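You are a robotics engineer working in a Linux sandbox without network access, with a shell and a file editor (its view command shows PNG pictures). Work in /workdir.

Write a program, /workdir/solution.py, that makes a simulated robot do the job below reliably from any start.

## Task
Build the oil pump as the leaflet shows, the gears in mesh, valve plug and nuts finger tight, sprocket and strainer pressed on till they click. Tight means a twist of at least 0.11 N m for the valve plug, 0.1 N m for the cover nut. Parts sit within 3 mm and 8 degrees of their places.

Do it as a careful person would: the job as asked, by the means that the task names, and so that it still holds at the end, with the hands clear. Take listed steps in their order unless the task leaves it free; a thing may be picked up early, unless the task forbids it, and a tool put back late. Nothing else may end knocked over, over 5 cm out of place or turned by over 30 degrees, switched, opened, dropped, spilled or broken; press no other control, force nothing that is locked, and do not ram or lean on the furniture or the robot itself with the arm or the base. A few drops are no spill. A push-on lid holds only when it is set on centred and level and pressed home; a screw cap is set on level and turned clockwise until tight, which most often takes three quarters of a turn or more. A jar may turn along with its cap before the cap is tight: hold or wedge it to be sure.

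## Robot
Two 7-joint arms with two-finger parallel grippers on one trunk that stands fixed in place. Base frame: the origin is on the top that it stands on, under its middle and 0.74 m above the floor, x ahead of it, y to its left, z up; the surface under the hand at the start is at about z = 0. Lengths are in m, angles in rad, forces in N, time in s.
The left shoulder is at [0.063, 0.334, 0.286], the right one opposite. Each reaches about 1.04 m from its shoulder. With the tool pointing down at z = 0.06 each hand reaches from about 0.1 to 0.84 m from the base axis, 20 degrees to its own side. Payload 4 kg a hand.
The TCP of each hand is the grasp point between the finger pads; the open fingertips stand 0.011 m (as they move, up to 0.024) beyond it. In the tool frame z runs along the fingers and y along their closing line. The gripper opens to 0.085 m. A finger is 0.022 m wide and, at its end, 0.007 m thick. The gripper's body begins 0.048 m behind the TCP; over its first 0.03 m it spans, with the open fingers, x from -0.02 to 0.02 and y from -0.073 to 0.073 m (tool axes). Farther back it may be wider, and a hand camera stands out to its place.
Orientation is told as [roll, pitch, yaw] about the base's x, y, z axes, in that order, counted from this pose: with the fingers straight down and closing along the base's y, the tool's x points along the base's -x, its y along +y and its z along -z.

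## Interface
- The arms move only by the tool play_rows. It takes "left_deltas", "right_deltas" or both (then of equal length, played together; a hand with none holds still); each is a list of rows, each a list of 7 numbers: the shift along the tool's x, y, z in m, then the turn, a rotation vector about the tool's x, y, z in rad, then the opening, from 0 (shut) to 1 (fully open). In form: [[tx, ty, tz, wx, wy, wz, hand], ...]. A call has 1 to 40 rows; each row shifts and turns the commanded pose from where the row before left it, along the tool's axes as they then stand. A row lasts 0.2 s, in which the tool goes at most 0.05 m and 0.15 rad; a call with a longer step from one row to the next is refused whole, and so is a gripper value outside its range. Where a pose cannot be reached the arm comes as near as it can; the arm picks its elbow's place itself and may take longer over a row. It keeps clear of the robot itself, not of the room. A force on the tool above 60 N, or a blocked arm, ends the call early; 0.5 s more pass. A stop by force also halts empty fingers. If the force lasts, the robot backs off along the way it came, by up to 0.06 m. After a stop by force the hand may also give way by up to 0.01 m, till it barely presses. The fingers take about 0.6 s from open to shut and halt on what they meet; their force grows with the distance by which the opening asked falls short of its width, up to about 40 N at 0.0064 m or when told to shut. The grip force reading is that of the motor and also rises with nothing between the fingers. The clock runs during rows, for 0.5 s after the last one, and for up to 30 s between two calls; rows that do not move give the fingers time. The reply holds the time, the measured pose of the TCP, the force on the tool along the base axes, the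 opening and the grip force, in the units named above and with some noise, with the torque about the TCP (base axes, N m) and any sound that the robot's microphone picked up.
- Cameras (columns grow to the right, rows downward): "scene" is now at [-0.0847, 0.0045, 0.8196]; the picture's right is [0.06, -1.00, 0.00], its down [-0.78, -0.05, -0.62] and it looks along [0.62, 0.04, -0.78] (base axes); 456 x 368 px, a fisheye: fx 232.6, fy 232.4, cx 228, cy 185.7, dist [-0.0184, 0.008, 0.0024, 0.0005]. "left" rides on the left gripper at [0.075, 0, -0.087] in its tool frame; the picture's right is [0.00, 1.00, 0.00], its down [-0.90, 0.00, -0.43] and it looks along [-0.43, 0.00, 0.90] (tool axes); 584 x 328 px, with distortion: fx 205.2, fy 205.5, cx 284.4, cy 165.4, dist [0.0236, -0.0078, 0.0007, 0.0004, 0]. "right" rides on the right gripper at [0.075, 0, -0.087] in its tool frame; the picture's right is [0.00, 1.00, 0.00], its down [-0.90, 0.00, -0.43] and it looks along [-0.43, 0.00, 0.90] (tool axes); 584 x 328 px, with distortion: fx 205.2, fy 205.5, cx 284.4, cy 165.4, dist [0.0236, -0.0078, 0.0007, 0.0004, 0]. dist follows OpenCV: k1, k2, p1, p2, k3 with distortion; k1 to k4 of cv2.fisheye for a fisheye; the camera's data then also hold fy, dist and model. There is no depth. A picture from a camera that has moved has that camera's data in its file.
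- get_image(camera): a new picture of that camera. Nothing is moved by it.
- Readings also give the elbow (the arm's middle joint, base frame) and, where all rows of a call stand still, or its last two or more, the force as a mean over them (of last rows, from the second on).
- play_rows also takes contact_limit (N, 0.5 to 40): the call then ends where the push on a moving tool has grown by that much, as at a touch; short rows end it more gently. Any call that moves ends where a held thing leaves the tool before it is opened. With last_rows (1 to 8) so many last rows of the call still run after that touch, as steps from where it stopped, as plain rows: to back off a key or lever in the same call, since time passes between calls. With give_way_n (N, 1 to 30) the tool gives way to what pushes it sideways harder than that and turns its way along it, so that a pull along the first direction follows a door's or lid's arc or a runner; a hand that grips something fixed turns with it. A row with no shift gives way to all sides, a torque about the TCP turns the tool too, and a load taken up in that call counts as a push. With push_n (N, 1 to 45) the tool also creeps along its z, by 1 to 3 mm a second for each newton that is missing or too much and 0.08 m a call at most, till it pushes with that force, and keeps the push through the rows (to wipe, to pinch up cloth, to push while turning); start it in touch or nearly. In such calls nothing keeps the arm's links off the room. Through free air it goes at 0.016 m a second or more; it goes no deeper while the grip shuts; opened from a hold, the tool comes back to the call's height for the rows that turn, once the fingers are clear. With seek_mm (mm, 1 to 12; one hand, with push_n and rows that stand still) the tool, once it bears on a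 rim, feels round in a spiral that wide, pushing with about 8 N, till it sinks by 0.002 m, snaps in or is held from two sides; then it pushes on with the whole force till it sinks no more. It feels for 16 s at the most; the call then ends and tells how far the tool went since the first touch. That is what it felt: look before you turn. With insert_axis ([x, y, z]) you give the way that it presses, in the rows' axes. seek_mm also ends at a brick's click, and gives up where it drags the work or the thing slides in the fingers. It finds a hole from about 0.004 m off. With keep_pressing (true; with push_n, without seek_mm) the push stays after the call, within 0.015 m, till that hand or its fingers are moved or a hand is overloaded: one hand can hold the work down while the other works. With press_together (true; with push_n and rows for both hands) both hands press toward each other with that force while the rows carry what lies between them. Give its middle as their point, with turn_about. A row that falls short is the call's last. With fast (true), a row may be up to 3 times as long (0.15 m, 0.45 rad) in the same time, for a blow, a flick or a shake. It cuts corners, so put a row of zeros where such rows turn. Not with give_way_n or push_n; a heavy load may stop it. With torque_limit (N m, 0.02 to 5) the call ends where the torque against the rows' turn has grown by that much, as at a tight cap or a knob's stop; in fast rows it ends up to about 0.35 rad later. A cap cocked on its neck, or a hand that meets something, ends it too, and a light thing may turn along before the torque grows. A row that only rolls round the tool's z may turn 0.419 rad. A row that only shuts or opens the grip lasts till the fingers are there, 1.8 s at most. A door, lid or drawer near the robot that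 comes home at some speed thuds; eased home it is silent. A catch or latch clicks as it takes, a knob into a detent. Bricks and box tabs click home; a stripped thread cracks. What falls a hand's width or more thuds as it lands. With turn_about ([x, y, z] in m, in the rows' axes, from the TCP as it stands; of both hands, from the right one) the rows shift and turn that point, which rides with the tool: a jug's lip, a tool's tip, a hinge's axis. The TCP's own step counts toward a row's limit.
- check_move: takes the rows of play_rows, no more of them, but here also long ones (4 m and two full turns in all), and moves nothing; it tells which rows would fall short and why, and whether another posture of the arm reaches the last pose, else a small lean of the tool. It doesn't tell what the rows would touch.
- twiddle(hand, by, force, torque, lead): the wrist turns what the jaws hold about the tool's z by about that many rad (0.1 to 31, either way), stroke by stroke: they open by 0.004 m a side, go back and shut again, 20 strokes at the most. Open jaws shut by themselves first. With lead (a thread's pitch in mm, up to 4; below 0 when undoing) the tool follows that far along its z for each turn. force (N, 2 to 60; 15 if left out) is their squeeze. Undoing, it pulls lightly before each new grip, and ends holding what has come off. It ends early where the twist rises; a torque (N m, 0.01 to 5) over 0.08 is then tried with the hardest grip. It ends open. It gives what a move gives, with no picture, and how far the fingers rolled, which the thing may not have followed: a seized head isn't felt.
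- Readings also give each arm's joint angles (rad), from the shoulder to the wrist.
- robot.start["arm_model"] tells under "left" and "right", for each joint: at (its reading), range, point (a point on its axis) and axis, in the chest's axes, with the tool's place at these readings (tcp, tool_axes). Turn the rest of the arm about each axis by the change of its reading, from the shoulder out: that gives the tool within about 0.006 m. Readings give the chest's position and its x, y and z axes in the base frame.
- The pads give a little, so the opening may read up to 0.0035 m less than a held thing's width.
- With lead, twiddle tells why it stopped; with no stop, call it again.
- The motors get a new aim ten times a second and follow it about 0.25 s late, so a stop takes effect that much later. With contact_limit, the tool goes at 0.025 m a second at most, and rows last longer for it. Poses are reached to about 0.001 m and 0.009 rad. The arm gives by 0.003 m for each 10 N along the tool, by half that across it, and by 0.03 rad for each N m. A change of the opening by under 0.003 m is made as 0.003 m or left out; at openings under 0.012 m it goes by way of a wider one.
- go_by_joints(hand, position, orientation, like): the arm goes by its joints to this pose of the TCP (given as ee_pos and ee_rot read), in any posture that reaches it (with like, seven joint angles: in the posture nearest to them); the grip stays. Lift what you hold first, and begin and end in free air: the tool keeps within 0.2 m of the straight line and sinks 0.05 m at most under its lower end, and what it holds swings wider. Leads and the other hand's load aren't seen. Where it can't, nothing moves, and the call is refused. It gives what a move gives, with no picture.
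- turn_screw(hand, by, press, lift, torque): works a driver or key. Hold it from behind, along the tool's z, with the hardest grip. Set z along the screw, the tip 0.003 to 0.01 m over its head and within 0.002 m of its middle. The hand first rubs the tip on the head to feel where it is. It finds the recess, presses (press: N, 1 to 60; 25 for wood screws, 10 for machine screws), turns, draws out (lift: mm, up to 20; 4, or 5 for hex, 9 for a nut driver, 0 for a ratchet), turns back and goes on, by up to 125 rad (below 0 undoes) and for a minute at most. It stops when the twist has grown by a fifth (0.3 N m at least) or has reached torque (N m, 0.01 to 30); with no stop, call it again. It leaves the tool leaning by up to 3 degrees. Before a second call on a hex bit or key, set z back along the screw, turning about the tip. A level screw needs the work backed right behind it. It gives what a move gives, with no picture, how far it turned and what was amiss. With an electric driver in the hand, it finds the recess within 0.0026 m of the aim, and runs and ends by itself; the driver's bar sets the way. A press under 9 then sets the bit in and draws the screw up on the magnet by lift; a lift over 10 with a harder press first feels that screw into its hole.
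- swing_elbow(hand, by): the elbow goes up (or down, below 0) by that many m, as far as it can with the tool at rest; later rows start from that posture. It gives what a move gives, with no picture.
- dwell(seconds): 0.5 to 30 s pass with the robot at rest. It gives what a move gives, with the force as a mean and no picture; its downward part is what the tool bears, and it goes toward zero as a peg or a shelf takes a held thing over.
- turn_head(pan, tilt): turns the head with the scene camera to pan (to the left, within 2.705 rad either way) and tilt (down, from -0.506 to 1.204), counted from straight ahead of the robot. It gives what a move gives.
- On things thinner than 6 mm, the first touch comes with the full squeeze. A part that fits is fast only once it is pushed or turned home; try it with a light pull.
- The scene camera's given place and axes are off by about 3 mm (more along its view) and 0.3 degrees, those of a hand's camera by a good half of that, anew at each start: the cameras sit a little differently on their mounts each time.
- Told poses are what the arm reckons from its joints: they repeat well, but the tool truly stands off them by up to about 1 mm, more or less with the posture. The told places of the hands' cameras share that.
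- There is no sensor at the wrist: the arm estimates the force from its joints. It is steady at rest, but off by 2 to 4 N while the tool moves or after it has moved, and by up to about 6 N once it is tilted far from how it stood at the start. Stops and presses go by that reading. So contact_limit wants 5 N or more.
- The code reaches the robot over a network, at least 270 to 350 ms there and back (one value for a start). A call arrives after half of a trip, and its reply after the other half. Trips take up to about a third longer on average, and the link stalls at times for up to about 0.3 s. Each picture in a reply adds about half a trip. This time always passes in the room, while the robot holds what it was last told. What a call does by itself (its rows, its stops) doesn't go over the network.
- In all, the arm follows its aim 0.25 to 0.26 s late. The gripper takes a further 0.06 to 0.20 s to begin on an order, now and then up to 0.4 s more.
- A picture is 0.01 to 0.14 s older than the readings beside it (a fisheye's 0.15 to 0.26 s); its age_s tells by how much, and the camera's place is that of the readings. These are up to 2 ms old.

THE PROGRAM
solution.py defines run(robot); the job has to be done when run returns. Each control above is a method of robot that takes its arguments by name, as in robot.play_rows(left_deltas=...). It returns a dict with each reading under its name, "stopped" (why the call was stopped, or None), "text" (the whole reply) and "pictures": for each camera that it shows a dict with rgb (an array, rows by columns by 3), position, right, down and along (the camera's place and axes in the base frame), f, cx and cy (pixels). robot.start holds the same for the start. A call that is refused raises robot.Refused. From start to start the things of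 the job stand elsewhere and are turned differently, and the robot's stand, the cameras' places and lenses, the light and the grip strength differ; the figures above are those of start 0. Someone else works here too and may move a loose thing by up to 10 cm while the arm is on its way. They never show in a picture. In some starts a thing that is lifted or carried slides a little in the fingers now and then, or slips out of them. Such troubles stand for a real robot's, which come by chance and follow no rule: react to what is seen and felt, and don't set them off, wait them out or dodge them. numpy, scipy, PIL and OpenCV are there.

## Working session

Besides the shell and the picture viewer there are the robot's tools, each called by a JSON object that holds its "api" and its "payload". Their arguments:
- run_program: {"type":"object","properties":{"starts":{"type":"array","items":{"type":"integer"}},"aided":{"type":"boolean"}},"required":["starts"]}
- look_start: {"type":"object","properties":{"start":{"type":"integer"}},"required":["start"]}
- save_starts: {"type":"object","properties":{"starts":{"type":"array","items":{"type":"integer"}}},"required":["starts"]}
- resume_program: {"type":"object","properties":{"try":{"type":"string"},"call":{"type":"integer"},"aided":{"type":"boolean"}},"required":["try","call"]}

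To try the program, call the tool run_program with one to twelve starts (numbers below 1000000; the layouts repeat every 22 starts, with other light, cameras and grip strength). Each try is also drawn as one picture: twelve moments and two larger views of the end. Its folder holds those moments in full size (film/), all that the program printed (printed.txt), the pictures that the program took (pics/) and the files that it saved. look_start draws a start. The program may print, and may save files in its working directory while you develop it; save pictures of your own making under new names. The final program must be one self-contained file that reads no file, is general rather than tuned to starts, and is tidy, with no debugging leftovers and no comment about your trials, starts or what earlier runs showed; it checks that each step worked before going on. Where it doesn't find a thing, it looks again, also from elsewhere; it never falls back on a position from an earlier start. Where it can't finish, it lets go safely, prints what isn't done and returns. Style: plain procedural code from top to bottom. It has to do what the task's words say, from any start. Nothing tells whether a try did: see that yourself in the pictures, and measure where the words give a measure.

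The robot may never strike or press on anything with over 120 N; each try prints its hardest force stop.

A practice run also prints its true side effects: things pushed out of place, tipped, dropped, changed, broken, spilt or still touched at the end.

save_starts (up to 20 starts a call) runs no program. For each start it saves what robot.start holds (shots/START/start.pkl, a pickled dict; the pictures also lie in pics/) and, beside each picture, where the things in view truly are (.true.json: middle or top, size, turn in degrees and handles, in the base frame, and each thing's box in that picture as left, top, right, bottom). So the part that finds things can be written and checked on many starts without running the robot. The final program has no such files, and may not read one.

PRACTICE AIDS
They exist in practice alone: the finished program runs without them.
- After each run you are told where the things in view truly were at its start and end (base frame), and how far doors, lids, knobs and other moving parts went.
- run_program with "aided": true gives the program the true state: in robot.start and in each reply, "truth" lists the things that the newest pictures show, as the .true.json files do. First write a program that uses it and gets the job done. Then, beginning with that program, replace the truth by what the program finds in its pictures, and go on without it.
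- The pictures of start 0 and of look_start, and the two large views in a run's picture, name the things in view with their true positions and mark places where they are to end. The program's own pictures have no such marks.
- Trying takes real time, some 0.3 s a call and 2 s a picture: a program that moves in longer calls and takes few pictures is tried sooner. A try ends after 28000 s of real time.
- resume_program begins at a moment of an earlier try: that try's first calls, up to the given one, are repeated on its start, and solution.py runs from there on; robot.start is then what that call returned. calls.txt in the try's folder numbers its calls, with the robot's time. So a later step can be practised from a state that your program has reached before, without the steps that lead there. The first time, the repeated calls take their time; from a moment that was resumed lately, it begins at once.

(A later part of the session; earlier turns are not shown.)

```bash
cd /workdir && cat src/00_head.py src/10_shapes.py src/20_models.py src/25_arm.py
```

```text
"""Builds the oil pump as its leaflet shows.

Every thing on the bench has a simple solid model that is fitted to the edges and colours in the hand cameras'
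pictures. Poses are 4 x 4 matrices in the base frame, lengths are in m unless a table says mm.
"""
import functools
import itertools

import cv2
import numpy as np
from scipy import ndimage
from scipy.spatial import cKDTree
from scipy.spatial.transform import Rotation

HANDS = ('left', 'right')
UP = np.array([0.0, 0.0, 1.0])
bot = {}
bench = {}
things = []


class Setback(Exception):
    """A step went wrong, and can be tried again."""


class Stuck(Exception):
    """The job can't be taken further."""


def bench_middle():
    return (bench['low'][1] + bench['high'][1]) / 2


def of_kind(*kinds):
    return [thing for thing in things if thing['kind'] in kinds]


def others_than(*left_out):
    return [thing for thing in things if not any(thing is out for out in left_out) and thing['pose'] is not None]


def middle_of(thing):
    return spot(thing['pose'], model_of(thing['kind'])['middle'])


# ---------------------------------------------------------------- poses

def unit(v):
    return v / np.maximum(np.linalg.norm(v, axis=-1, keepdims=True), 1e-12)


def turned(vector):
    vector = np.asarray(vector, float)
    pose = np.tile(np.eye(4), vector.shape[:-1] + (1, 1))
    pose[..., :3, :3] = Rotation.from_rotvec(vector.reshape(-1, 3)).as_matrix().reshape(vector.shape + (3,))
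    return pose


def about_y(angle):
    return turned(np.multiply.outer(angle, [0, 1, 0]))


def about_z(angle):
    return turned(np.multiply.outer(angle, UP))


def every(degrees, first=0):
    return np.radians(np.arange(first, 360, degrees))


def shift(vector):
    vector = np.asarray(vector, float)
    pose = np.tile(np.eye(4), vector.shape[:-1] + (1, 1))
    pose[..., :3, 3] = vector
    return pose


def inverse(pose):
    return np.linalg.inv(pose)


def carry(pose, points):
    return points @ pose[..., :3, :3].swapaxes(-1, -2) + pose[..., None, :3, 3]


def spot(pose, point):
    return pose[..., :3, :3] @ np.asarray(point, float) + pose[..., :3, 3]


def turn_of(pose):
    return Rotation.from_matrix(pose[..., :3, :3]).as_rotvec()


def tilt_of(pose):
    return np.arccos(np.clip(pose[..., 2, 2], -1, 1))


# ---------------------------------------------------------------- shapes of the things (mm)

def circle(diameter, x=0.0, y=0.0, corners=48):
    a = np.arange(corners) * 2 * np.pi / corners
    return np.stack([x + diameter / 2 * np.cos(a), y + diameter / 2 * np.sin(a)], 1)


def hexagon(across_flats, x=0.0, y=0.0):
    return circle(across_flats / np.cos(np.pi / 6), x, y, 6)


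def slab(length, width, corner=0.1, x=0.0, y=0.0):
    a = np.linspace(0, np.pi / 2, 7 if corner > 1 else 2)
    arcs = []
    for k, (sx, sy) in enumerate(((1, 1), (-1, 1), (-1, -1), (1, -1))):
        arcs.append(np.stack([x + sx * (length / 2 - corner) + corner * np.cos(a + k * np.pi / 2),
                              y + sy * (width / 2 - corner) + corner * np.sin(a + k * np.pi / 2)], 1))
    return np.concatenate(arcs)


def toothed(teeth, flank):
    """Outline of a wheel; flank lists (radius, half thickness) from a tooth's root to its tip."""
    r, half = np.array(flank, float).T
    r, a = np.r_[r, r[::-1]], np.r_[-np.arcsin(half / r), np.arcsin(half / r)[::-1]]
    a = (a + np.arange(teeth)[:, None] * 2 * np.pi / teeth).ravel()
    return np.tile(r, teeth)[:, None] * np.stack([np.cos(a), np.sin(a)], 1)


def solid(outline, low, high, colour, foot=1.0):
    """An outline drawn up from low to high, scaled by foot at its low end; colour None cuts a hole."""
    return dict(outline=outline, low=low, high=high, colour=colour, foot=foot)


# How surely each material shows as each colour label.
LOOKS = {
    None: {},
    'steel': dict(grey=1, black=0.7),
    'mirror': dict(grey=1, black=1, dim=0.6),
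    'black': dict(black=1, grey=0.6, dim=0.3),
    'plate': dict(plate=1),
    'blue': dict(blue=1, plate=0.2),
    'wood': dict(wood=1),
    'brass': dict(brass=1),
    'red': dict(red=1),
    'print': dict(plate=1, grey=1, black=0.7),
    'paper': dict(grey=1, black=1, plate=1, blue=1, wood=1, brass=1, red=1, dim=1),
}
STUDS = [(sx * 38.0, sy * 29.0) for sx in (-1, 1) for sy in (-1, 1)]
AXLE = 15.5
INLET, VALVE = -92.0, 82.0
GEAR = toothed(9, [(11.2, 2.3), (14.2, 2.45), (16.5, 1.7), (18.4, 0.6)])

# For each kind of thing: how many times it repeats around its axis, and its solids.
SHAPES = {
    'pump': (1, [solid(slab(250, 124, 8, -4), 0, 10, 'plate'), solid(slab(91, 73, 7), 10, 48, 'steel'),
                 solid(slab(97.5, 79.5, 9), 48, 52.5, 'steel'), solid(slab(160, 20, 0.1, -5), 10, 31, 'steel'),
                 solid(circle(30, INLET), 10, 41, 'steel'), solid(circle(28, VALVE), 10, 67, 'steel'),
                 solid(slab(42, 11, y=-51), 9, 10, 'print')]
             + [solid(circle(7.6, *s), 52.5, 70.5, 'steel') for s in STUDS]
             + [solid(hexagon(10, sx * 111 - 4, sy * 48), 10, 16, 'steel') for sx in (-1, 1) for sy in (-1, 1)]
             + [solid(circle(39.6, s * AXLE), 28.5, 52.5, None) for s in (-1, 1)]
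             + [solid(circle(12.2, s * AXLE), 14, 28.5, None) for s in (-1, 1)]
             + [solid(circle(16.4, INLET), 20, 41, None), solid(circle(15, VALVE), 14, 67, None)]),
    'spindle': (48, [solid(circle(11.8), 0.5, 44.3, 'mirror')]),
    'idler gear': (9, [solid(GEAR, 0, 24, 'mirror'), solid(circle(12.6), 0, 24, None)]),
    'drive gear': (9, [solid(circle(11.8), 0, 11.5, 'mirror'), solid(GEAR, 11.5, 35.5, 'mirror'),
                       solid(circle(11.8), 35.5, 73.5, 'mirror')]),
    'piston': (48, [solid(circle(13.8), 1, 19.5, 'brass'), solid(circle(6.5), 19.5, 24, 'brass')]),
    'spring': (48, [solid(circle(12.4), 0.5, 23.5, 'blue'), solid(circle(8.6), 0.5, 23.5, None)]),
    'plug': (6, [solid(circle(13.8), 0.5, 8.5, 'brass'), solid(circle(22.5), 8.5, 10, 'brass'),
                 solid(hexagon(18.5), 10, 21.3, 'brass')]),
    'gasket': (2, [solid(slab(98, 80, 9), 0, 2, 'red')] + [solid(circle(8.6, *s), 0, 2, None) for s in STUDS]
               + [solid(circle(40.4, s * AXLE), 0, 2, None) for s in (-1, 1)]),
    'cover': (1, [solid(slab(97.5, 79.5, 9), 0, 9.5, 'steel'), solid(circle(26, -AXLE), 9.5, 21.5, 'steel'),
                  solid(circle(18, AXLE), 9.5, 13.5, 'steel'), solid(circle(12.7, -AXLE), 0, 21.5, None)]
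              + [solid(circle(9.5, *s), 0, 9.5, None) for s in STUDS]),
    'nut': (6, [solid(circle(16.6), 0, 2.5, 'brass'), solid(hexagon(12.9), 2.5, 10, 'brass'), solid(circle(8.5), 0, 10, None)]),
    'sprocket': (16, [solid(toothed(16, [(20.5, 3.2), (24.8, 0.5)]), 2.5, 7, 'black'), solid(circle(23.8), 0, 19, 'black')]),
    'strainer': (48, [solid(circle(15.8), 0, 11.3, 'black'), solid(circle(21), 11.3, 13, 'black'),
                      solid(circle(17.4), 13, 37, 'black'), solid(circle(47.8), 37, 47.5, 'black', 0.38),
                      solid(circle(47.8), 47.5, 57.8, 'black')]),
    'gear block': (1, [solid(slab(210, 64, 3), 0, 16, 'wood')]
                   + [solid(circle(d, x), 2, 16, None) for d, x in ((13.5, -84), (13.5, 12), (18.5, 79))]),
    'valve block': (1, [solid(slab(210, 76, 3), 0, 12, 'wood'), solid(circle(5.5, 37, -14), 12, 24, 'wood')]
                    + [solid(circle(d, x, -14), 4, 12, None) for d, x in ((19.5, -10), (15.5, 85))]),
    'column': (48, [solid(circle(102), 0, 430, 'paper')]),
    'leaflet': (2, [solid(slab(297, 420), 0, 2, 'paper')]),
    'rest': (2, [solid(slab(66, 92), 0, 5.5, 'wood')] + [solid(slab(10, 92, 0.1, s * 26), 5.5, 16.3, 'wood') for s in (-1, 1)]),
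}


# ---------------------------------------------------------------- models made from the shapes

def filled(model, grid, points):
    """The values of a voxel grid at these points."""
    cell = ((points - model['corner']) / model['cell']).astype(np.int32)
    return grid[tuple(np.clip(cell[..., i], 0, grid.shape[i] - 1) for i in range(3))]


def solid_edges(piece, spacing):
    """Samples along a solid's rims and upright edges, with the normals of the two faces that meet there."""
    top = np.c_[piece['outline'], np.full(len(piece['outline']), piece['high'])] / 1000
    low = np.c_[piece['outline'] * piece['foot'], np.full(len(top), piece['low'])] / 1000
    ahead = np.roll(top, -1, 0) - top
    side = unit(np.cross(ahead, top - low)) * (1 if piece['colour'] else -1)
    length = np.linalg.norm(ahead, axis=1)
    run = np.r_[0, np.cumsum(length)]
    s = np.arange(spacing / 2, run[-1], spacing)
    i = np.searchsorted(run, s) - 1
    share = ((s - run[i]) / length[i])[:, None]
    rows = []
    for rim, cap in ((low, -UP), (top, UP)):
        points = rim[i] + share * (np.roll(rim, -1, 0) - rim)[i]
        rows.append(np.stack([points, unit(ahead)[i], side[i], np.tile(cap, (len(i), 1))], 1))
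    height = (piece['high'] - piece['low']) / 1000
    for z in np.arange(spacing / 2, height, spacing) / height:
        rows.append(np.stack([low + z * (top - low), unit(top - low), side, np.roll(side, 1, 0)], 1))
    return np.concatenate(rows)


@functools.cache
def model_of(kind):
    """Voxels, surface points and edge samples of a kind of thing, in its own frame (m)."""
    fold, pieces = SHAPES[kind]
    reach = np.concatenate([p['outline'] for p in pieces])
    low = np.r_[reach.min(0), min(p['low'] for p in pieces)] / 1000
    high = np.r_[reach.max(0), max(p['high'] for p in pieces)] / 1000
    size = np.linalg.norm(high - low)
    cell = 0.0005 if size < 0.14 else 0.001
    corner = low - 3 * cell
    grid = np.zeros(np.round((high - corner) / cell).astype(int)[[2, 0, 1]] + 3, np.uint8)
    for piece in pieces:
        paint = list(LOOKS).index(piece['colour'])
        z0, z1 = (round((piece[end] / 1000 - corner[2]) / cell) for end in ('low', 'high'))
        for z in range(z0, z1):
            scale = 1 + (piece['foot'] - 1) * (z1 - z - 0.5) / (z1 - z0)
            outline = ((piece['outline'] * scale / 1000 - corner[:2]) / cell - 0.5)[:, ::-1]
            cv2.fillPoly(grid[z], [np.round(outline * 16).astype(np.int32)], paint, shift=4)
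    body = grid.transpose(1, 2, 0) > 0
    core = ndimage.binary_erosion(body)
    model = dict(kind=kind, fold=fold, corner=corner, cell=cell, size=size, middle=(low + high) / 2, height=high[2],
                 core=core, body=body, outlines={})
    edges = [solid_edges(p, np.clip(size / 60, 0.0007, 0.002)) for p in pieces]
    owner = np.concatenate([np.full(len(e), k) for k, e in enumerate(edges)])
    edges = np.concatenate(edges)
    point, tangent, first, second = edges.transpose(1, 0, 2)
    blunt = (first * second).sum(1) > 0.9
    wings = [np.where(blunt[:, None], first, np.cross(tangent, first)), np.cross(tangent, second)]
    quarters = np.stack([a * wings[0] + b * wings[1] for a in (-1, 1) for b in (-1, 1)], 1)
    inside = filled(model, body, point[:, None] + 1.6 * cell * quarters)
    count = inside.sum(1)
    outward = (quarters * np.where(inside, -1, 1)[..., None]).sum(1)
    for normal in (first, second):
        normal *= np.sign((normal * outward).sum(1))[:, None]
    real = np.where(blunt, count == 2, count % 2 == 1)
    model['edges'], model['owner'], model['hollow'] = edges[real], owner[real], count[real] == 3
    skin = (np.argwhere(body & ~core) + 0.5) * cell + corner
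    outer_first = skin[np.argsort(-np.linalg.norm(skin - model['middle'], axis=1))]
    for name, points, spacing in (('skin', skin, 2 * cell), ('hull', outer_first, 0.003)):
        model[name] = points[np.unique(np.floor((points - corner) / spacing) @ [1, 1e3, 1e6], return_index=True)[1]]
    paints = filled(model, grid.transpose(1, 2, 0), model['skin'])
    model['skins'] = {list(LOOKS)[paint]: model['skin'][paints == paint] for paint in np.unique(paints)}
    bulk = (2 * np.argwhere(body[::2, ::2, ::2]) + 0.5) * cell + corner
    model['balance'], model['bulk'] = bulk.mean(0), bulk[np.random.default_rng(0).integers(len(bulk), size=400)]
    return model


def in_sight(model, points, eye):
    steps = np.arange(3 * model['cell'], min(model['size'], 0.13), 1.7 * model['cell'])
    rays = points[:, None] + unit(eye - points)[:, None] * steps[:, None]
    return ~filled(model, model['core'], rays).any(1)


def visible_edges(model, eye, count):
    """So many edge samples seen from eye: rows of point, tangent, weight and sample number."""
    point, tangent, first, second = model['edges'].transpose(1, 0, 2)
    facing = [((eye - point) * normal).sum(1) > 0 for normal in (first, second)]
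    contour = (facing[0] != facing[1]) & ~model['hollow']
    crease = facing[0] & facing[1] & ((first * second).sum(1) < 0.6)
    length = np.linalg.norm(np.cross(tangent, unit(eye - point)), axis=1)
    keep = np.flatnonzero((contour | crease) & (length > 0.15))
    keep = keep[np.random.default_rng(0).permutation(len(keep))[:3 * count]]
    keep = np.resize(np.r_[keep[in_sight(model, point[keep], eye)], keep[:1]], count)
    weight = np.where(contour[keep], 1.0, 0.6) * length[keep]
    return np.c_[point[keep], tangent[keep], weight, keep].astype(np.float32)


def outlines_for(model, eyes, count):
    """Edge samples for many eye positions; those for like directions are worked out once."""
    pitch = 2 * np.pi / model['fold']
    spin = np.round(np.arctan2(eyes[:, 1], eyes[:, 0]) / pitch) * pitch
    spin = about_z(spin)[:, :3, :3].astype(np.float32)
    offset = np.einsum('hij,hi->hj', spin, eyes) - model['middle']
    fine = 6 if count < 100 else 16
    keys = np.c_[np.round(unit(offset) * fine), np.round(np.log(np.linalg.norm(offset, axis=1)) * fine / 4)].astype(int)
    rows = []
    for key in map(tuple, keys.tolist()):
        if (key, count) not in model['outlines']:
            eye = model['middle'] + unit(np.array(key[:3], float)) * np.exp(key[3] * 4 / fine)
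            model['outlines'][key, count] = visible_edges(model, eye, count)
        rows.append(model['outlines'][key, count])
    rows = np.array(rows)
    back = spin.transpose(0, 2, 1)
    return rows[..., :3] @ back, rows[..., 3:6] @ back, rows[..., 6]


# ---------------------------------------------------------------- the arms and grippers

SHOULDERS = {'left': np.array([0.06, 0.33, 0.286]), 'right': np.array([0.06, -0.33, 0.286])}
SIDES = {'left': 1, 'right': -1}
UPPER_ARM, FOREARM, WRIST = 0.4208, 0.3144, 0.3095
UNBENT = np.zeros(7)
FULL_GAP = 0.085
DOWNWARD = about_y(np.pi)
CAMERA = shift([0.075, 0, -0.087]) @ about_y(-0.4452) @ about_z(np.pi / 2)


def fingertip(gap):
    """How far the fingertips stand beyond the TCP at this opening."""
    return np.sqrt(0.0567 ** 2 - (0.0372 - (FULL_GAP - gap) / 2) ** 2) - 0.0318


def gripper_boxes(narrow, wide):
    """Low and high corners of boxes that hold one half of the gripper as it opens from narrow to wide."""
    inner, outer, far, near = narrow / 2, wide / 2, fingertip(narrow), fingertip(wide)
    return np.array([[[-0.011, inner, near - 0.038], [0.011, outer + 0.007, far]],
                     [[-0.009, inner, near - 0.042], [0.009, outer + 0.0135, far - 0.006]],
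                     [[-0.014, inner + 0.002, near - 0.056], [0.014, outer + 0.034, far - 0.041]],
                     [[-0.020, inner + 0.002, -0.060], [0.020, outer / 2 + 0.056, far - 0.054]],
                     [[-0.020, -0.010, -0.097], [0.020, outer / 4 + 0.067, -0.048]],
                     [[-0.058, -0.010, -0.180], [0.099, 0.024, -0.083]],
                     [[-0.042, -0.010, -0.360], [0.042, 0.044, -0.083]]])


def box_corners(boxes):
    picks = np.indices((2, 2, 2)).reshape(3, -1).T
    return boxes[:, picks, [0, 1, 2]]


def joints_for(hand, tools, like=UNBENT):
    """Joint angles, elbow up, for these tool poses, and how far each posture is from its nearest limit (rad).
    The wrist is turned as it would be after a short move from the posture like."""
    side = SIDES[hand]
    wrist = spot(tools, [0, 0, -WRIST]) - SHOULDERS[hand]
    heading, distance = np.arctan2(wrist[..., 1], wrist[..., 0]), np.linalg.norm(wrist, axis=-1)
    bend = np.arccos(np.clip((distance ** 2 - UPPER_ARM ** 2 - FOREARM ** 2) / (2 * UPPER_ARM * FOREARM), -1, 1))
    lean = np.arccos(wrist[..., 2] / distance) - np.arctan2(FOREARM * np.sin(bend), UPPER_ARM + FOREARM * np.cos(bend))
    rest = inverse(about_z(heading) @ about_y(lean + bend)) @ tools @ about_z(np.pi)
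    k = np.where(rest[..., 0, 2] * np.cos(like[..., 4]) + rest[..., 1, 2] * np.sin(side * like[..., 4]) >= 0, 1, -1)
    angles = np.stack([-side * heading, lean, 0 * lean, bend, side * np.arctan2(k * rest[..., 1, 2], k * rest[..., 0, 2]),
                       k * tilt_of(rest), side * np.arctan2(k * rest[..., 2, 1], -k * rest[..., 2, 0])], -1)
    angles = like + (angles - like + np.pi) % (2 * np.pi) - np.pi
    spare = np.minimum(np.array([2.9, 2.1, 1, 2.5, 3, 2.0, 3.0]) - np.abs(angles), 1).min(-1)
    return angles, np.minimum(spare, bend - 0.25)


def arm_at(hand, angles):
    """Elbow, wrist and tool pose at these joint angles."""
    side, q = SIDES[hand], np.moveaxis(np.asarray(angles, float), -1, 0)
    elbow = shift(SHOULDERS[hand]) @ about_z(-side * q[0]) @ about_y(q[1]) @ shift(UPPER_ARM * UP)
    wrist = elbow @ about_z(side * q[2]) @ about_y(q[3]) @ shift(FOREARM * UP)
    tool = wrist @ about_z(side * q[4]) @ about_y(q[5]) @ about_z(side * q[6] + np.pi) @ shift(WRIST * UP)
    return elbow[..., :3, 3], wrist[..., :3, 3], tool
```

```bash
cd /workdir && cat src/30_vision.py
```

```text
# ---------------------------------------------------------------- pictures and fits

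DIRECTIONS = 8

# Each colour against the mat's: the logarithms of red over green, blue over green and green, and their spreads.
COLOURS = {
    'mat': ((0.0, 0.0, -0.1), (0.05, 0.05, 0.45)),
    'grey': ((0.29, 0.17, 0.0), (0.07, 0.06, 0.6)),
    'black': ((0.27, 0.19, -1.15), (0.1, 0.1, 0.4)),
    'plate': ((0.08, 0.46, -0.45), (0.07, 0.07, 0.4)),
    'blue': ((-0.08, 0.78, -0.9), (0.1, 0.18, 0.55)),
    'wood': ((0.57, -0.25, -0.05), (0.07, 0.08, 0.45)),
    'brass': ((0.32, -0.4, -0.2), (0.1, 0.28, 0.5)),
    'red': ((1.2, -0.08, -0.65), (0.17, 0.08, 0.35)),
}
LABELS = list(COLOURS) + ['dim', 'unknown']


def label_colours(rgb):
    """Each pixel's place in LABELS. Mirroring steel shows as a dim patch of the ground's own colour."""
    soft = cv2.GaussianBlur(rgb, (0, 0), 0.7) + 12
    green = (soft[..., 1] > 1.08 * soft[..., 0]) & (soft[..., 1] > 1.1 * soft[..., 2])
    if green.sum() > 3000:
        bot['mat'] = np.median(soft[green], 0)
    level = np.log(soft / bot['mat'])
    tone = level - level[..., 1:2] * np.float32([1, 0, 1])
    labels = np.argmin([(((tone[..., [0, 2, 1]] - np.float32(mean)) / np.float32(spread)) ** 2).sum(-1) + 2 * np.log(spread).sum()
                        for mean, spread in COLOURS.values()], 0).astype(np.uint8)
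    ground = (labels == LABELS.index('mat')) | (labels == LABELS.index('plate'))
    labels[ground & (soft[..., 1] < 0.82 * cv2.medianBlur(soft[..., 1].clip(0, 255).astype(np.uint8), 41))] = LABELS.index('dim')
    return labels


def prepare(picture, hand, gap):
    """A picture without its distortion, with its edge points and, for each direction, the nearest of them."""
    f, centre = picture['f'], np.array([picture['cx'], picture['cy']])
    height, width = picture['rgb'].shape[:2]
    lens = np.array([[f, 0, centre[0]], [0, picture['fy'], centre[1]], [0, 0, 1]])
    ideal = np.array([[f, 0, centre[0]], [0, f, centre[1]], [0, 0, 1]])
    maps = cv2.initUndistortRectifyMap(lens, np.array(picture['dist'], float), None, ideal, (width, height), cv2.CV_32FC1)
    rgb = cv2.remap(picture['rgb'].astype(np.float32), *maps, cv2.INTER_CUBIC, borderMode=cv2.BORDER_REPLICATE).clip(0, 255)
    soft = cv2.GaussianBlur(rgb, (0, 0), 0.6)
    gx, gy = (cv2.Scharr(soft, -1, *d, scale=1 / 32) for d in ((1, 0), (0, 1)))
    xx, yy, xy = (gx * gx).sum(2), (gy * gy).sum(2), (gx * gy).sum(2)
    angle = 0.5 * np.arctan2(2 * xy, xx - yy)
    steep = np.sqrt(np.hypot(xx - yy, 2 * xy))
    nx, ny = np.cos(angle), np.sin(angle)
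    u, v = np.meshgrid(np.arange(width, dtype=np.float32), np.arange(height, dtype=np.float32))
    before, after = (cv2.remap(steep, u + s * nx, v + s * ny, cv2.INTER_LINEAR) for s in (-1, 1))
    floor = 2.5 * np.median(steep) + 0.012 * soft.mean(2)
    ridge = (steep > before) & (steep >= after) & (steep > floor)
    offset = 0.5 * (after - before)[ridge] / (2 * steep - before - after)[ridge]
    strength = 1 - (floor / steep.clip(1e-6))[ridge] ** 2 * 0.8
    points = np.c_[u[ridge] + offset * nx[ridge], v[ridge] + offset * ny[ridge], strength]
    nearest = np.zeros((DIRECTIONS, height, width), np.uint16)
    for k in range(DIRECTIONS):
        chosen = ridge & (np.cos(2 * (angle - k * np.pi / DIRECTIONS)) > np.cos(0.8))
        labels = cv2.distanceTransformWithLabels((~chosen).astype(np.uint8), cv2.DIST_L2, 5, labelType=cv2.DIST_LABEL_PIXEL)[1]
        nearest[k] = np.r_[0, np.flatnonzero(chosen[ridge])][labels]
    axes = Rotation.from_matrix(np.array([picture['right'], picture['down'], picture['along']], float).T)
    told = shift(picture['position'] - np.mean(bot['bias'][hand], 0)) @ turned(axes.as_rotvec())
    view = dict(hand=hand, told=told, tool=told @ inverse(CAMERA), rgb=rgb.astype(np.uint8), f=f, centre=centre,
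                labels=label_colours(rgb), points=points.astype(np.float32), nearest=nearest,
                fingers=np.full((height, width), 9, np.float16))
    mount_camera(view)
    for corners in box_corners(gripper_boxes(gap, gap)[:4]):
        for side in (1, -1):
            uv, depth = project(view, carry(view['tool'], corners * [1, side, 1]))
            mask = cv2.fillConvexPoly(np.zeros((height, width), np.uint8), cv2.convexHull(np.rint(uv).astype(np.int32)), 1)
            view['fingers'][cv2.dilate(mask, np.ones((3, 3), np.uint8)) > 0] = 0
    view['fingers'][int(0.86 * height):] = 0
    view['depth'] = view['fingers']
    return view


def mount_camera(view):
    error = bot['mount'][view['hand']]
    pose = view['told'] @ shift(error[:3]) @ turned(error[3:])
    view['eye'], view['axes'] = pose[:3, 3], pose[:3, :3]


def project(view, points):
    """Pixels and depths of points in the base frame."""
    local = (points - view['eye']) @ view['axes']
    depth = np.maximum(local[..., 2], 0.01)
    return view['centre'] + view['f'] * local[..., :2] / depth[..., None], depth


def pixel_of(view, uv):
    height, width = view['fingers'].shape
    column, row = np.rint(uv[..., 0]), np.rint(uv[..., 1])
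    inside = (column > 1) & (column < width - 2) & (row > 1) & (row < height - 2)
    return row.clip(0, height - 1).astype(np.int32), column.clip(0, width - 1).astype(np.int32), inside


def depth_of(view, pose, skin, cell):
    """How far a surface is from the camera at each pixel."""
    uv, depth = project(view, carry(pose, skin))
    row, column, inside = pixel_of(view, uv)
    image = np.full(view['fingers'].shape, 9, np.float32)
    np.minimum.at(image, (row[inside], column[inside]), depth[inside].astype(np.float32))
    size = 5 if inside.any() and cell / np.median(depth[inside]) > 0.006 else 3
    return cv2.erode(image, np.ones((size, size), np.uint8))


def shows_as(material):
    return np.array([LOOKS[material].get(label, 0) for label in LABELS], np.float32)


def hide_behind(views, others):
    """Notes in each view what the fingers and these other things cover, and which colours they don't account for."""
    for view in views:
        view['depth'], view['fresh'] = view['fingers'].astype(np.float32), view['labels'].copy()
        pixels = np.indices(view['depth'].shape)[::-1].transpose(1, 2, 0)
        rays = np.dstack([(pixels - view['centre']) / view['f'], np.ones(view['depth'].shape)]) @ view['axes'].T
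        ground = view['eye'][:2] + rays[..., :2] * view['eye'][2] / np.maximum(-rays[..., 2:], 1e-3)
        known = ((ground < bench['low'] + 0.015) | (ground > bench['high'] - 0.015)).any(2) & (view['labels'] > 0)
        for other in others:
            model = model_of(other['kind'])
            for material, skin in model['skins'].items():
                depth = depth_of(view, other['pose'], skin, model['cell'])
                view['depth'] = np.minimum(view['depth'], depth)
                wide, slim = (morph(np.uint8(depth < 9), np.ones((5, 5), np.uint8)) > 0 for morph in (cv2.dilate, cv2.erode))
                blends = ('dim', 'brass') if material in ('wood', 'red') else ('dim',)
                known |= wide & (shows_as(material) > 0.5)[view['labels']]
                known |= wide & ~slim & np.isin(LABELS, blends)[view['labels']]
        view['fresh'][known] = LABELS.index('unknown')


def match_edges(view, points, tangents, pivot):
    """For edge samples: the miss across the edge and the distance to the nearest like edge point (px), that point's
    strength, whether the sample can be seen, and how the miss changes as the thing shifts and turns about pivot."""
    axes = view['axes'].astype(np.float32)
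    local = (points - view['eye'].astype(np.float32)) @ axes
    depth = np.maximum(local[..., 2:], 0.01)
    uv = view['centre'].astype(np.float32) + view['f'] * local[..., :2] / depth
    plane = np.cross(local, tangents @ axes)
    plane /= np.hypot(plane[..., :1], plane[..., 1:2]) + 1e-9
    row, column, inside = pixel_of(view, uv)
    direction = np.rint(np.arctan2(plane[..., 1], plane[..., 0]) * (DIRECTIONS / np.pi)).astype(np.int32) % DIRECTIONS
    found = view['points'][view['nearest'][direction, row, column]]
    gap = found[..., :2] - uv
    miss = gap[..., 0] * plane[..., 0] + gap[..., 1] * plane[..., 1]
    along = np.abs(gap[..., 0] * plane[..., 1] - gap[..., 1] * plane[..., 0])
    distance = np.hypot(miss, np.maximum(along - 0.7, 0))
    seen = inside & (depth[..., 0] < view['depth'][row, column] + 0.005)
    push = (plane * (view['f'] / depth)) @ axes.T
    return miss, distance, found[..., 2], seen, np.concatenate([push, np.cross(points - pivot, push)], -1)


def fit_poses(model, views, poses, widths, count, free=np.eye(6)):
    """Moves many guessed poses onto the pictures' edges, with ever narrower catch widths (px), and scores them.
    The rows of free are the shifts and turns that are allowed."""
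    ways = np.array([way * (3 / model['size'] if np.any(way[3:]) else 1) for way in free])
    samples = [outlines_for(model, spot(inverse(poses), view['eye']), count) for view in views]
    for step, width in enumerate(list(widths) + [widths[-1]]):
        pivots = spot(poses, model['middle'])
        normal, pull = np.zeros((len(poses), 6, 6)), np.zeros((len(poses), 6))
        got, possible = np.zeros(len(poses)), np.zeros(len(poses))
        single = poses.astype(np.float32)
        for view, (points, tangents, weight) in zip(views, samples):
            miss, distance, strength, seen, slope = match_edges(
                view, carry(single, points), tangents @ single[:, :3, :3].swapaxes(1, 2), pivots[:, None].astype(np.float32))
            trust = weight * seen * strength / (1 + (distance / width) ** 2) ** 2
            got += trust.sum(1)
            possible += (weight * np.where(seen, 1, 0.1)).sum(1)
            weighted = slope * trust[..., None]
            normal += weighted.swapaxes(1, 2) @ slope
            pull += (weighted * miss[..., None]).sum(1)
        if step == len(widths):
            return poses, got / (possible + 1e-6)
        normal = ways @ normal @ ways.T
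        damping = 0.004 * width * np.trace(normal, axis1=1, axis2=2) / len(ways) + 1.0
        normal += damping[:, None, None] * np.eye(len(ways))
        move = 1.4 * np.linalg.solve(normal, (pull @ ways.T)[..., None])[..., 0] @ ways
        poses = shift(pivots + move[:, :3]) @ turned(move[:, 3:]) @ shift(-pivots) @ poses


def calibrate(hand, pose, views):
    """Finds how a hand's camera truly sits on its mount, from views of the pump, which stands about at pose."""
    samples = [visible_edges(model_of('pump'), spot(inverse(pose), view['eye']), 1200) for view in views]
    firmness = np.r_[np.repeat([1 / 0.0015 ** 2, 2 / 0.003 ** 2], 3), 1e4, 1e4, 1 / 0.0007 ** 2, 10]
    for width in (4, 3, 3, 2, 2, 1.5, 1.5, 1, 1, 1, 0.7, 0.7):
        normal, pull = np.diag(firmness), -firmness * np.r_[bot['mount'][hand], 0, 0, pose[2, 3], 0]
        for view, rows in zip(views, samples):
            mount_camera(view)
            points = carry(pose, rows[:, :3])
            miss, distance, strength, seen, slope = match_edges(view, points, rows[:, 3:6] @ pose[:3, :3].T, pose[:3, 3])
            trust = 0.3 * rows[:, 6] * seen * strength / (1 + (distance / width) ** 2) ** 2
            push = slope[:, :3]
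            slope = np.c_[-push @ view['axes'], -np.cross(points - view['eye'], push) @ view['axes'], slope[:, [0, 1, 2, 5]]]
            normal += (slope * trust[:, None]).T @ slope
            pull += slope.T @ (trust * miss)
        move = np.linalg.solve(normal, pull)
        bot['mount'][hand] = bot['mount'][hand] + move[:6]
        pose = shift(move[6:9]) @ pose @ about_z(move[9])
```

```bash
cd /workdir && cat src/35_find.py
```

```text
# ---------------------------------------------------------------- finding things

# The tilts at which things are looked for; kinds that aren't named may lie any way up.
LEANING = {**dict.fromkeys(('pump', 'gear block', 'valve block', 'rest'), (0,)),
           **dict.fromkeys(('spindle', 'spring', 'idler gear', 'piston'), (0, 0.4, 0.8, 1.2, 1.57)),
           'gasket': (0, 0.25, 0.5), 'cover': (0, 0.25, 0.5, np.pi)}
TWO_FACED = ('spindle', 'idler gear', 'spring', 'gasket')
LARGE_TO_SMALL = (('pump',), ('gasket', 'cover', 'gear block', 'valve block'),
                  ('rest', 'strainer', 'sprocket', 'drive gear', 'idler gear'), ('spindle', 'spring', 'plug', 'piston', 'nut'))
FLAT = np.eye(6)[[0, 1, 5]]
VOXEL = 0.004
GOOD_FIT = 0.36


@functools.cache
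def colours_of(kind):
    """For each label, how surely this kind of thing shows it."""
    return np.max([shows_as(material) for material in model_of(kind)['skins']], 0)


def foot_of(kind, pose):
    """The height of a thing's lowest point."""
    return (model_of(kind)['edges'][:, 0] @ pose[2, :3]).min() + pose[2, 3]


@functools.cache
def attitudes(kind):
    """Poses in which a kind of thing may lie, with its middle over the origin and its lowest point on the mat."""
    model = model_of(kind)
    pitch = 2 * np.pi / model['fold']
    spins = np.linspace(0, pitch, max(1, round(pitch / (0.17 if model['size'] > 0.1 else 0.3))), endpoint=False)
    poses = []
    for tilt in LEANING.get(kind, (0, 0.4, 0.8, 1.2, 1.65, 2.1, np.pi)):
        for heading in np.linspace(0, 2 * np.pi, max(1, round(16 * np.sin(tilt))), endpoint=False):
            poses += list(about_z(heading) @ about_y(tilt) @ about_z(spins - heading) @ shift(-model['middle']))
    return np.array([shift(-foot_of(kind, pose) * UP) @ pose for pose in poses])


def views_on(views, place, count):
    """The nearest views in which a place is in the picture and mostly uncovered."""
    worth = []
    for view in views:
        uv, depth = project(view, place + 0.008 * np.r_[np.eye(3), -np.eye(3)[:2]])
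        row, column, inside = pixel_of(view, uv)
        worth.append((inside & (depth < view['depth'][row, column] + 0.012)).mean() / np.linalg.norm(view['eye'] - place))
    return [views[k] for k in np.argsort(worth)[::-1][:count] if worth[k] > 0]


def lies_between(place, low, high):
    return np.all((low < place[:2]) & (place[:2] < high))


def behind_leaflet(points):
    local = carry(inverse(of_kind('leaflet')[0]['pose']), points)
    return (local[:, 2] < 0.006) & (np.abs(local[:, 1]) < 0.225)


def over_housing(points):
    pose = of_kind('pump')[0]['pose']
    if pose is None:
        return np.zeros(len(points), bool)
    return (np.abs(carry(inverse(pose), points)[:, :2] - [0.025, 0]) < [0.08, 0.045]).all(1)


def strange_voxels(views, low, high):
    """Voxels between two corners that show neither as mat nor as a known thing, with each label's share of the views."""
    shape = np.r_[np.ceil((high - low) / VOXEL).astype(int), 22]
    cells = np.indices(shape, np.int16).reshape(3, -1).T
    points = (cells + np.float32(0.5)) * VOXEL + np.float32([*low, 0])
    keep = ~behind_leaflet(points) & ((cells[:, 2] < 13) | over_housing(points))
    cells, points, counts = cells[keep], points[keep], np.zeros((keep.sum(), len(LABELS)), np.uint8)
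    for view in views:
        uv, depth = project(view, points)
        row, column, inside = pixel_of(view, uv)
        seen = np.flatnonzero(inside & (depth < np.minimum(view['depth'][row, column], 0.5)))
        counts[seen, view['fresh'][row[seen], column[seen]]] += 1
        keep = counts[:, 0] < 3 + 0.5 * counts[:, 1:-1].sum(1)
        cells, points, counts = cells[keep], points[keep], counts[keep]
    shares = counts / (counts[:, :-1].sum(1, keepdims=True) + np.float32(0.3) * counts[:, -1:] + 1)
    return dict(corner=np.r_[low, 0], cell=VOXEL, shape=shape, cells=cells, shares=shares)


def colour_share(kind, pose, views):
    """How much of a thing's outline in the views is filled by its own colours, unless other things account for them."""
    model = model_of(kind)
    own = every_pixel = 0
    for view in views:
        uv, depth = project(view, carry(pose, model['hull']))
        row, column, inside = pixel_of(view, uv)
        seen = inside & (depth < view['depth'][row, column] + 0.005)
        for name, weight in (('labels', 0.4), ('fresh', 0.6)):
            own += weight * colours_of(kind)[view[name][row[seen], column[seen]]].sum()
        every_pixel += seen.sum()
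    return own / (every_pixel + 0.1 * len(model['hull']))


def bodies_near(kind, pose, others):
    middle = spot(pose, model_of(kind)['middle'])
    for other in others:
        model = model_of(other['kind'])
        if np.linalg.norm(spot(other['pose'], model['middle']) - middle) < (model['size'] + model_of(kind)['size']) / 2 + 0.01:
            yield model, inverse(other['pose'])


def overlap(kind, pose, others):
    """How much of a thing would lie inside the mat or other things."""
    points = carry(pose, model_of(kind)['bulk'])
    inside = (points[:, 2] < -0.002) | behind_leaflet(points)
    for model, back in bodies_near(kind, pose, others):
        inside |= filled(model, model['core'], carry(back, points))
    return inside.mean()


def footing(kind, pose, others):
    """How far a thing floats over what is under it, and whether another thing props it up."""
    points = carry(pose, model_of(kind)['hull'])
    drops = np.arange(-0.006, 0.02, 0.001)
    air, propped = foot_of(kind, pose), False
    for model, back in bodies_near(kind, pose, others):
        touches = filled(model, model['body'], carry(back, points - drops[:, None, None] * UP)).sum(1)
        air = min(air, drops[touches > 0.01 * len(points)].min(initial=1) - 0.001)
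        raised = points[points[:, 2] > points[:, 2].min() + 0.004]
        propped |= filled(model, model['body'], carry(back, raised + 0.0025 * np.r_[np.eye(3)[:2], -np.eye(3)][:, None])).any()
    return air, propped


def rested(kind, pose, others):
    """The pose that a thing would topple into on level ground, set down on what is under it."""
    model = model_of(kind)
    angles = np.radians(np.arange(-90, 91))
    middle = spot(pose, model['middle'])
    poses = shift(middle) @ turned(np.outer(angles, unit(np.cross(UP, pose[:3, 2])))) @ shift(-middle) @ pose
    height = (poses[:, 2, :3] @ (model['balance'] - model['edges'][::5, 0]).T).max(1)
    lows = np.flatnonzero(height <= ndimage.minimum_filter1d(height, 21))
    pose = poses[lows[np.abs(angles[lows]).argmin()]]
    if abs(pose[2, 2]) > 0.995:
        pose = shift(middle) @ turned(np.cross(pose[:3, 2] * np.sign(pose[2, 2]), UP)) @ shift(-middle) @ pose
    return shift(-footing(kind, pose, others)[0] * UP) @ pose


def other_way_up(kind, pose):
    return pose @ shift(2 * model_of(kind)['middle']) @ about_y(np.pi) @ about_z(np.pi)


def judge(kind, poses, views, others):
    """The likeliest pose near some guessed ones, with its score. Poses of plain rest are favoured."""
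    model = model_of(kind)
    widths, count = (2.5, 2, 1.5, 1.5, 1, 1), 250
    poses = np.r_[poses, poses @ about_z(np.pi)] if model['fold'] == 1 else poses
    poses, scores = fit_poses(model, views, poses, widths, count, FLAT if LEANING.get(kind) == (0,) else np.eye(6))
    options = [(score, pose, False) for score, pose in zip(scores, poses)]
    if LEANING.get(kind) != (0,):
        poses = poses[np.argsort(-scores)[:3]]
        upright = attitudes(kind)[attitudes(kind)[:, 2, 2] > 0.999] if model['size'] < 0.1 else np.zeros((0, 4, 4))
        upright = shift(spot(poses[0], model['middle']) - model['middle'][2] * UP) @ upright
        poses = np.array([rested(kind, pose, others) for pose in (*poses, *upright)])
        poses, scores = fit_poses(model, views, poses, (3,) + widths, count, FLAT)
        options += [(score * (1.2 if model['size'] < 0.1 else 1.08), pose, True) for score, pose in zip(scores, poses)]
    best = dict(kind=kind, pose=poses[0], score=0)
    for score, pose, at_rest in sorted(options, key=lambda option: -option[0]):
        if kind in TWO_FACED and pose[2, 2] < 0:
            pose = other_way_up(kind, pose)
        score *= 1 - (0.12 if kind == 'piston' else 0.07) * tilt_of(pose)
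        if score > best['score']:
            floating, propped = footing(kind, pose, others)
            score *= min(1, 0.3 + colour_share(kind, pose, views)) * np.interp(overlap(kind, pose, others), (0.1, 0.4), (1, 0.3))
            if model['size'] < 0.1:
                score *= np.interp(floating, (0.002, 0.01), (1, 0.6)) * (1 if at_rest or propped else 0.85)
            best = dict(kind=kind, pose=pose, score=score) if score > best['score'] else best
    return best


def candidates(kind, views, voxels, count):
    """Fits a kind of thing at so many places where its colours gather."""
    model, flat = model_of(kind), LEANING.get(kind) == (0,)
    votes = np.zeros(voxels['shape'], np.float32)
    votes[tuple(voxels['cells'].T)] = voxels['shares'] @ colours_of(kind)
    votes = ndimage.gaussian_filter(votes, 0.6)
    width = np.ptp(model['hull'][:, 1])
    window = np.clip(np.array([width, width, model['height']]) / VOXEL, 2, [99, 99, 5]).astype(int)
    heat = ndimage.uniform_filter(votes, window).max(2)
    probes = model['hull'][np.random.default_rng(0).permutation(len(model['hull']))[:50]]
    probes = carry(attitudes(kind), probes)
    span = np.linspace(-1, 1, 9 if model['size'] > 0.2 else 7 if model['size'] > 0.1 else 5) * max(0.005, 0.25 * model['size'])
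    rows, columns = np.indices(heat.shape)
    found = []
    for _ in range(count):
        peak = np.unravel_index(heat.argmax(), heat.shape)
        if heat[peak] < 0.07:
            break
        heat[np.hypot(rows - peak[0], columns - peak[1]) * VOXEL < max(0.012, 0.3 * model['size'])] = 0
        place = voxels['corner'] + np.r_[np.add(peak, 0.5) * VOXEL, 0]
        levels = (0,) if flat else (0, 0.009, 0.016, 0.0285, 0.053, 0.063) if over_housing(place[None])[0] else (0, 0.009, 0.016)
        places = place + np.array([[x, y, z] for x in span for y in span for z in levels])
        fill = np.array([filled(voxels, votes, probes + foot).mean(1) for foot in places])
        chosen = np.argsort(-fill.ravel())[:20]
        chosen = np.r_[chosen, (fill.argmax(0) * len(probes) + np.arange(len(probes)))[np.argsort(-fill.max(0))[:100]]]
        poses = shift(places[chosen // len(probes)]) @ attitudes(kind)[chosen % len(probes)]
        near = views_on(views, spot(poses[0], model['middle']), 5)
        if near:
            widths, samples = ((8, 6, 5, 4, 3, 2), 90) if model['size'] > 0.1 else ((4, 3, 2.5, 2, 1.5), 60)
            poses, scores = fit_poses(model, near, poses, widths, samples, FLAT if flat else np.eye(6))
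            found.append(judge(kind, poses[np.argsort(-scores)[:10]], near, others_than()))
    return found


def new_edges(view, others):
    """A view in which the edges that these things account for count for little, and their colours for nothing."""
    known = np.zeros(view['fingers'].shape, np.uint8)
    for other in others:
        points = visible_edges(model_of(other['kind']), spot(inverse(other['pose']), view['eye']), 6000)[:, :3]
        known[pixel_of(view, project(view, carry(other['pose'], points))[0])[:2]] = 1
    points = view['points'].copy()
    points[cv2.dilate(known, np.ones((3, 3), np.uint8))[pixel_of(view, points)[:2]] > 0, 2] *= 0.2
    return dict(view, points=points, fresh=view['labels'])


def relief_cells(points):
    cells = np.int32((points - of_kind('pump')[0]['pose'][:3, 3]) / 0.003 + 50).clip(0, 99)
    return cells[..., 0], cells[..., 1]


def depth_in(ground, kind, poses):
    """How deep a thing in these poses reaches into a relief of the pump."""
    points = carry(poses, model_of(kind)['bulk'][:80])
    return (ground[relief_cells(points)] - points[..., 2]).max(1)


def candidates_on_housing(kind, views):
    """Fits a kind of thing all over the housing's top by its edges alone, since colours don't tell steel from steel.
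    The best fits are shaken and fitted again, round after round. The score allows for the faintness of such edges."""
    model, pump, chance = model_of(kind), of_kind('pump')[0]['pose'], np.random.default_rng(0)
    under = [other for other in others_than() if over_housing(middle_of(other)[None])[0]]
    views = [new_edges(view, under) for view in views_on(views, spot(pump, 0.06 * UP), 6)]
    if len(views) < 5:
        return []
    points, ground = points_of(under, pump[:3, 3], 0.14), np.zeros((100, 100))
    np.maximum.at(ground, relief_cells(points), points[:, 2])
    ground, step = ndimage.grey_erosion(ground, 2), 0.12 * model['size']
    places = [[x, y, 0] for x in np.arange(-0.042, 0.043, step) for y in np.arange(-0.033, 0.034, step)]
    poses = (pump @ shift(places)[:, None] @ attitudes(kind)).reshape(-1, 4, 4)
    poses[:, 2, 3] += depth_in(ground, kind, poses)
    for width, count in ((3, 400), (2.5, 200), (2, 100), (1.5, 50), (1.5, 10)):
        poses, scores = fit_poses(model, views, poses, (width + 1, width + 0.5, width), 90)
        scores *= np.interp(np.abs(depth_in(ground, kind, poses)), (0.004, 0.015), (1, 0.5)) * (1 - 0.07 * tilt_of(poses))
        best = poses[np.argsort(-scores)[:count]]
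        middles = spot(best, model['middle'])
        nudge, twist = chance.normal(size=(2, 12, count, 3)) * np.linspace(0, 1, 12)[:, None, None]
        poses = (shift(middles + 0.004 * nudge) @ turned(0.01 / model['size'] * twist) @ shift(-middles) @ best).reshape(-1, 4, 4)
    guess = judge(kind, best, views, others_than())
    return [dict(guess, score=1.5 * guess['score'])]


def doubts_on(guess):
    """The scores that closer looks have given to this kind of thing at about this place, where they were poor."""
    return [doubted['score'] for doubted in bot['doubted'] if doubted['kind'] == guess['kind']
            and np.linalg.norm(middle_of(doubted) - middle_of(guess)) < 0.015 + 0.3 * model_of(guess['kind'])['size']]


def trust_in(guess):
    return min([guess['score']] + doubts_on(guess))


def find(kinds, views, low, high, guesses=(), enough=0.21):
    """Gives poses to missing things of these kinds that the views show between two corners, the surest first."""
    for group in LARGE_TO_SMALL:
        wanted = [thing for thing in of_kind(*group) if thing['pose'] is None and thing['kind'] in kinds]
        if not wanted:
            continue
        hide_behind(views, others_than())
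        voxels = strange_voxels(views, np.maximum(low, bench['low']), np.minimum(high, bench['high']))
        count = int((2 * len(wanted) + 3) * np.clip(np.prod(np.subtract(high, low)) / 0.1, 0.6, 1))
        found = []
        for kind in dict.fromkeys(thing['kind'] for thing in wanted):
            found += candidates(kind, views, voxels, count)
            if 'in_hand' in of_kind(kind)[0] and colours_of(kind)[LABELS.index('grey')]:
                found += [guess for guess in candidates_on_housing(kind, views) if lies_between(middle_of(guess), low, high)]
        for guess in sorted(found + list(guesses), key=trust_in, reverse=True):
            thing = next((thing for thing in wanted if thing['kind'] == guess['kind'] and thing['pose'] is None), None)
            if thing and guess['score'] > enough and overlap(guess['kind'], guess['pose'], others_than()) < 0.2:
                thing.update(guess)


def find_leaflet(leaflet, views):
    """The leaflet leans on its stand at the bench's far side, facing the robot. Its lower edge is found first, then its sides."""
    model, middle = model_of('leaflet'), bench_middle()
    places = [[x, y, 0.134] for x in bench['high'][0] - np.arange(0.1, 0.24, 0.02) for y in middle + np.arange(-0.16, 0.17, 0.02)]
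    poses = (shift(places)[:, None] @ about_z(np.array([-0.06, 0.06])) @ about_y(-1.047)).reshape(-1, 4, 4)
    poses, scores = fit_poses(model, views, poses, (16, 12, 8, 6, 4, 3, 2), 90, FLAT)
    poses = poses[scores.argmax()] @ shift([[x, y, 0] for x in (-0.012, 0, 0.012) for y in np.arange(-0.12, 0.121, 0.008)])
    poses[:, 2, 3] = 0.134
    poses, scores = fit_poses(model, views, poses, (5, 4, 3, 2, 2), 300, FLAT)
    spots = np.array([[x, side * y, 0] for x in (-0.16, -0.153, -0.144, -0.12)
                      for y in (0.04, 0.12, 0.2, 0.22, 0.235) for side in (1, -1)])
    beside = (np.abs(spots[:, :2]) > [0.1485, 0.21]).any(1)
    right = seen = 0
    for view in views:
        row, column, inside = pixel_of(view, project(view, carry(poses, spots))[0])
        inside &= view['fingers'][row, column] > 0
        right += (inside & ((view['labels'][row, column] == LABELS.index('mat')) == beside)).sum(1)
        seen += inside.sum(1)
    scores *= (right / (seen + 1)) ** 2
    leaflet.update(pose=poses[scores.argmax()], score=scores.max())


def mat_corners(scene):
    """The near right and far left corners of the green mat in a picture of the head's fisheye camera, or None."""
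    places = np.stack(np.meshgrid(np.arange(-0.4, 1.0, 0.005), np.arange(-1.1, 1.1, 0.005), [0.0], indexing='ij'), -1)[:, :, 0]
    local = (places - scene['position']) @ np.array([scene['right'], scene['down'], scene['along']]).T
    radius = np.maximum(np.hypot(local[..., 0], local[..., 1]), 1e-9)
    angle = np.arctan2(radius, local[..., 2])
    scale = angle * np.polyval([*scene['dist'][::-1], 1], angle ** 2) / radius
    maps = (np.float32(scene[c] + scene[f] * scale * local[..., k]) for k, (c, f) in enumerate((('cx', 'f'), ('cy', 'fy'))))
    red, green, blue = cv2.remap(scene['rgb'], *maps, cv2.INTER_LINEAR).astype(float).transpose(2, 0, 1)
    greenish = (green > 1.12 * red) & (green > 1.08 * blue) & (green > 25)
    regions, _ = ndimage.label(ndimage.binary_opening(greenish, np.ones((3, 3))))
    sizes = np.bincount(regions.ravel())
    mat = places[(regions > 0) & (sizes[regions] > 400), :2]
    return np.percentile(mat, [0.3, 99.7], axis=0) if len(mat) > 4000 else None
```

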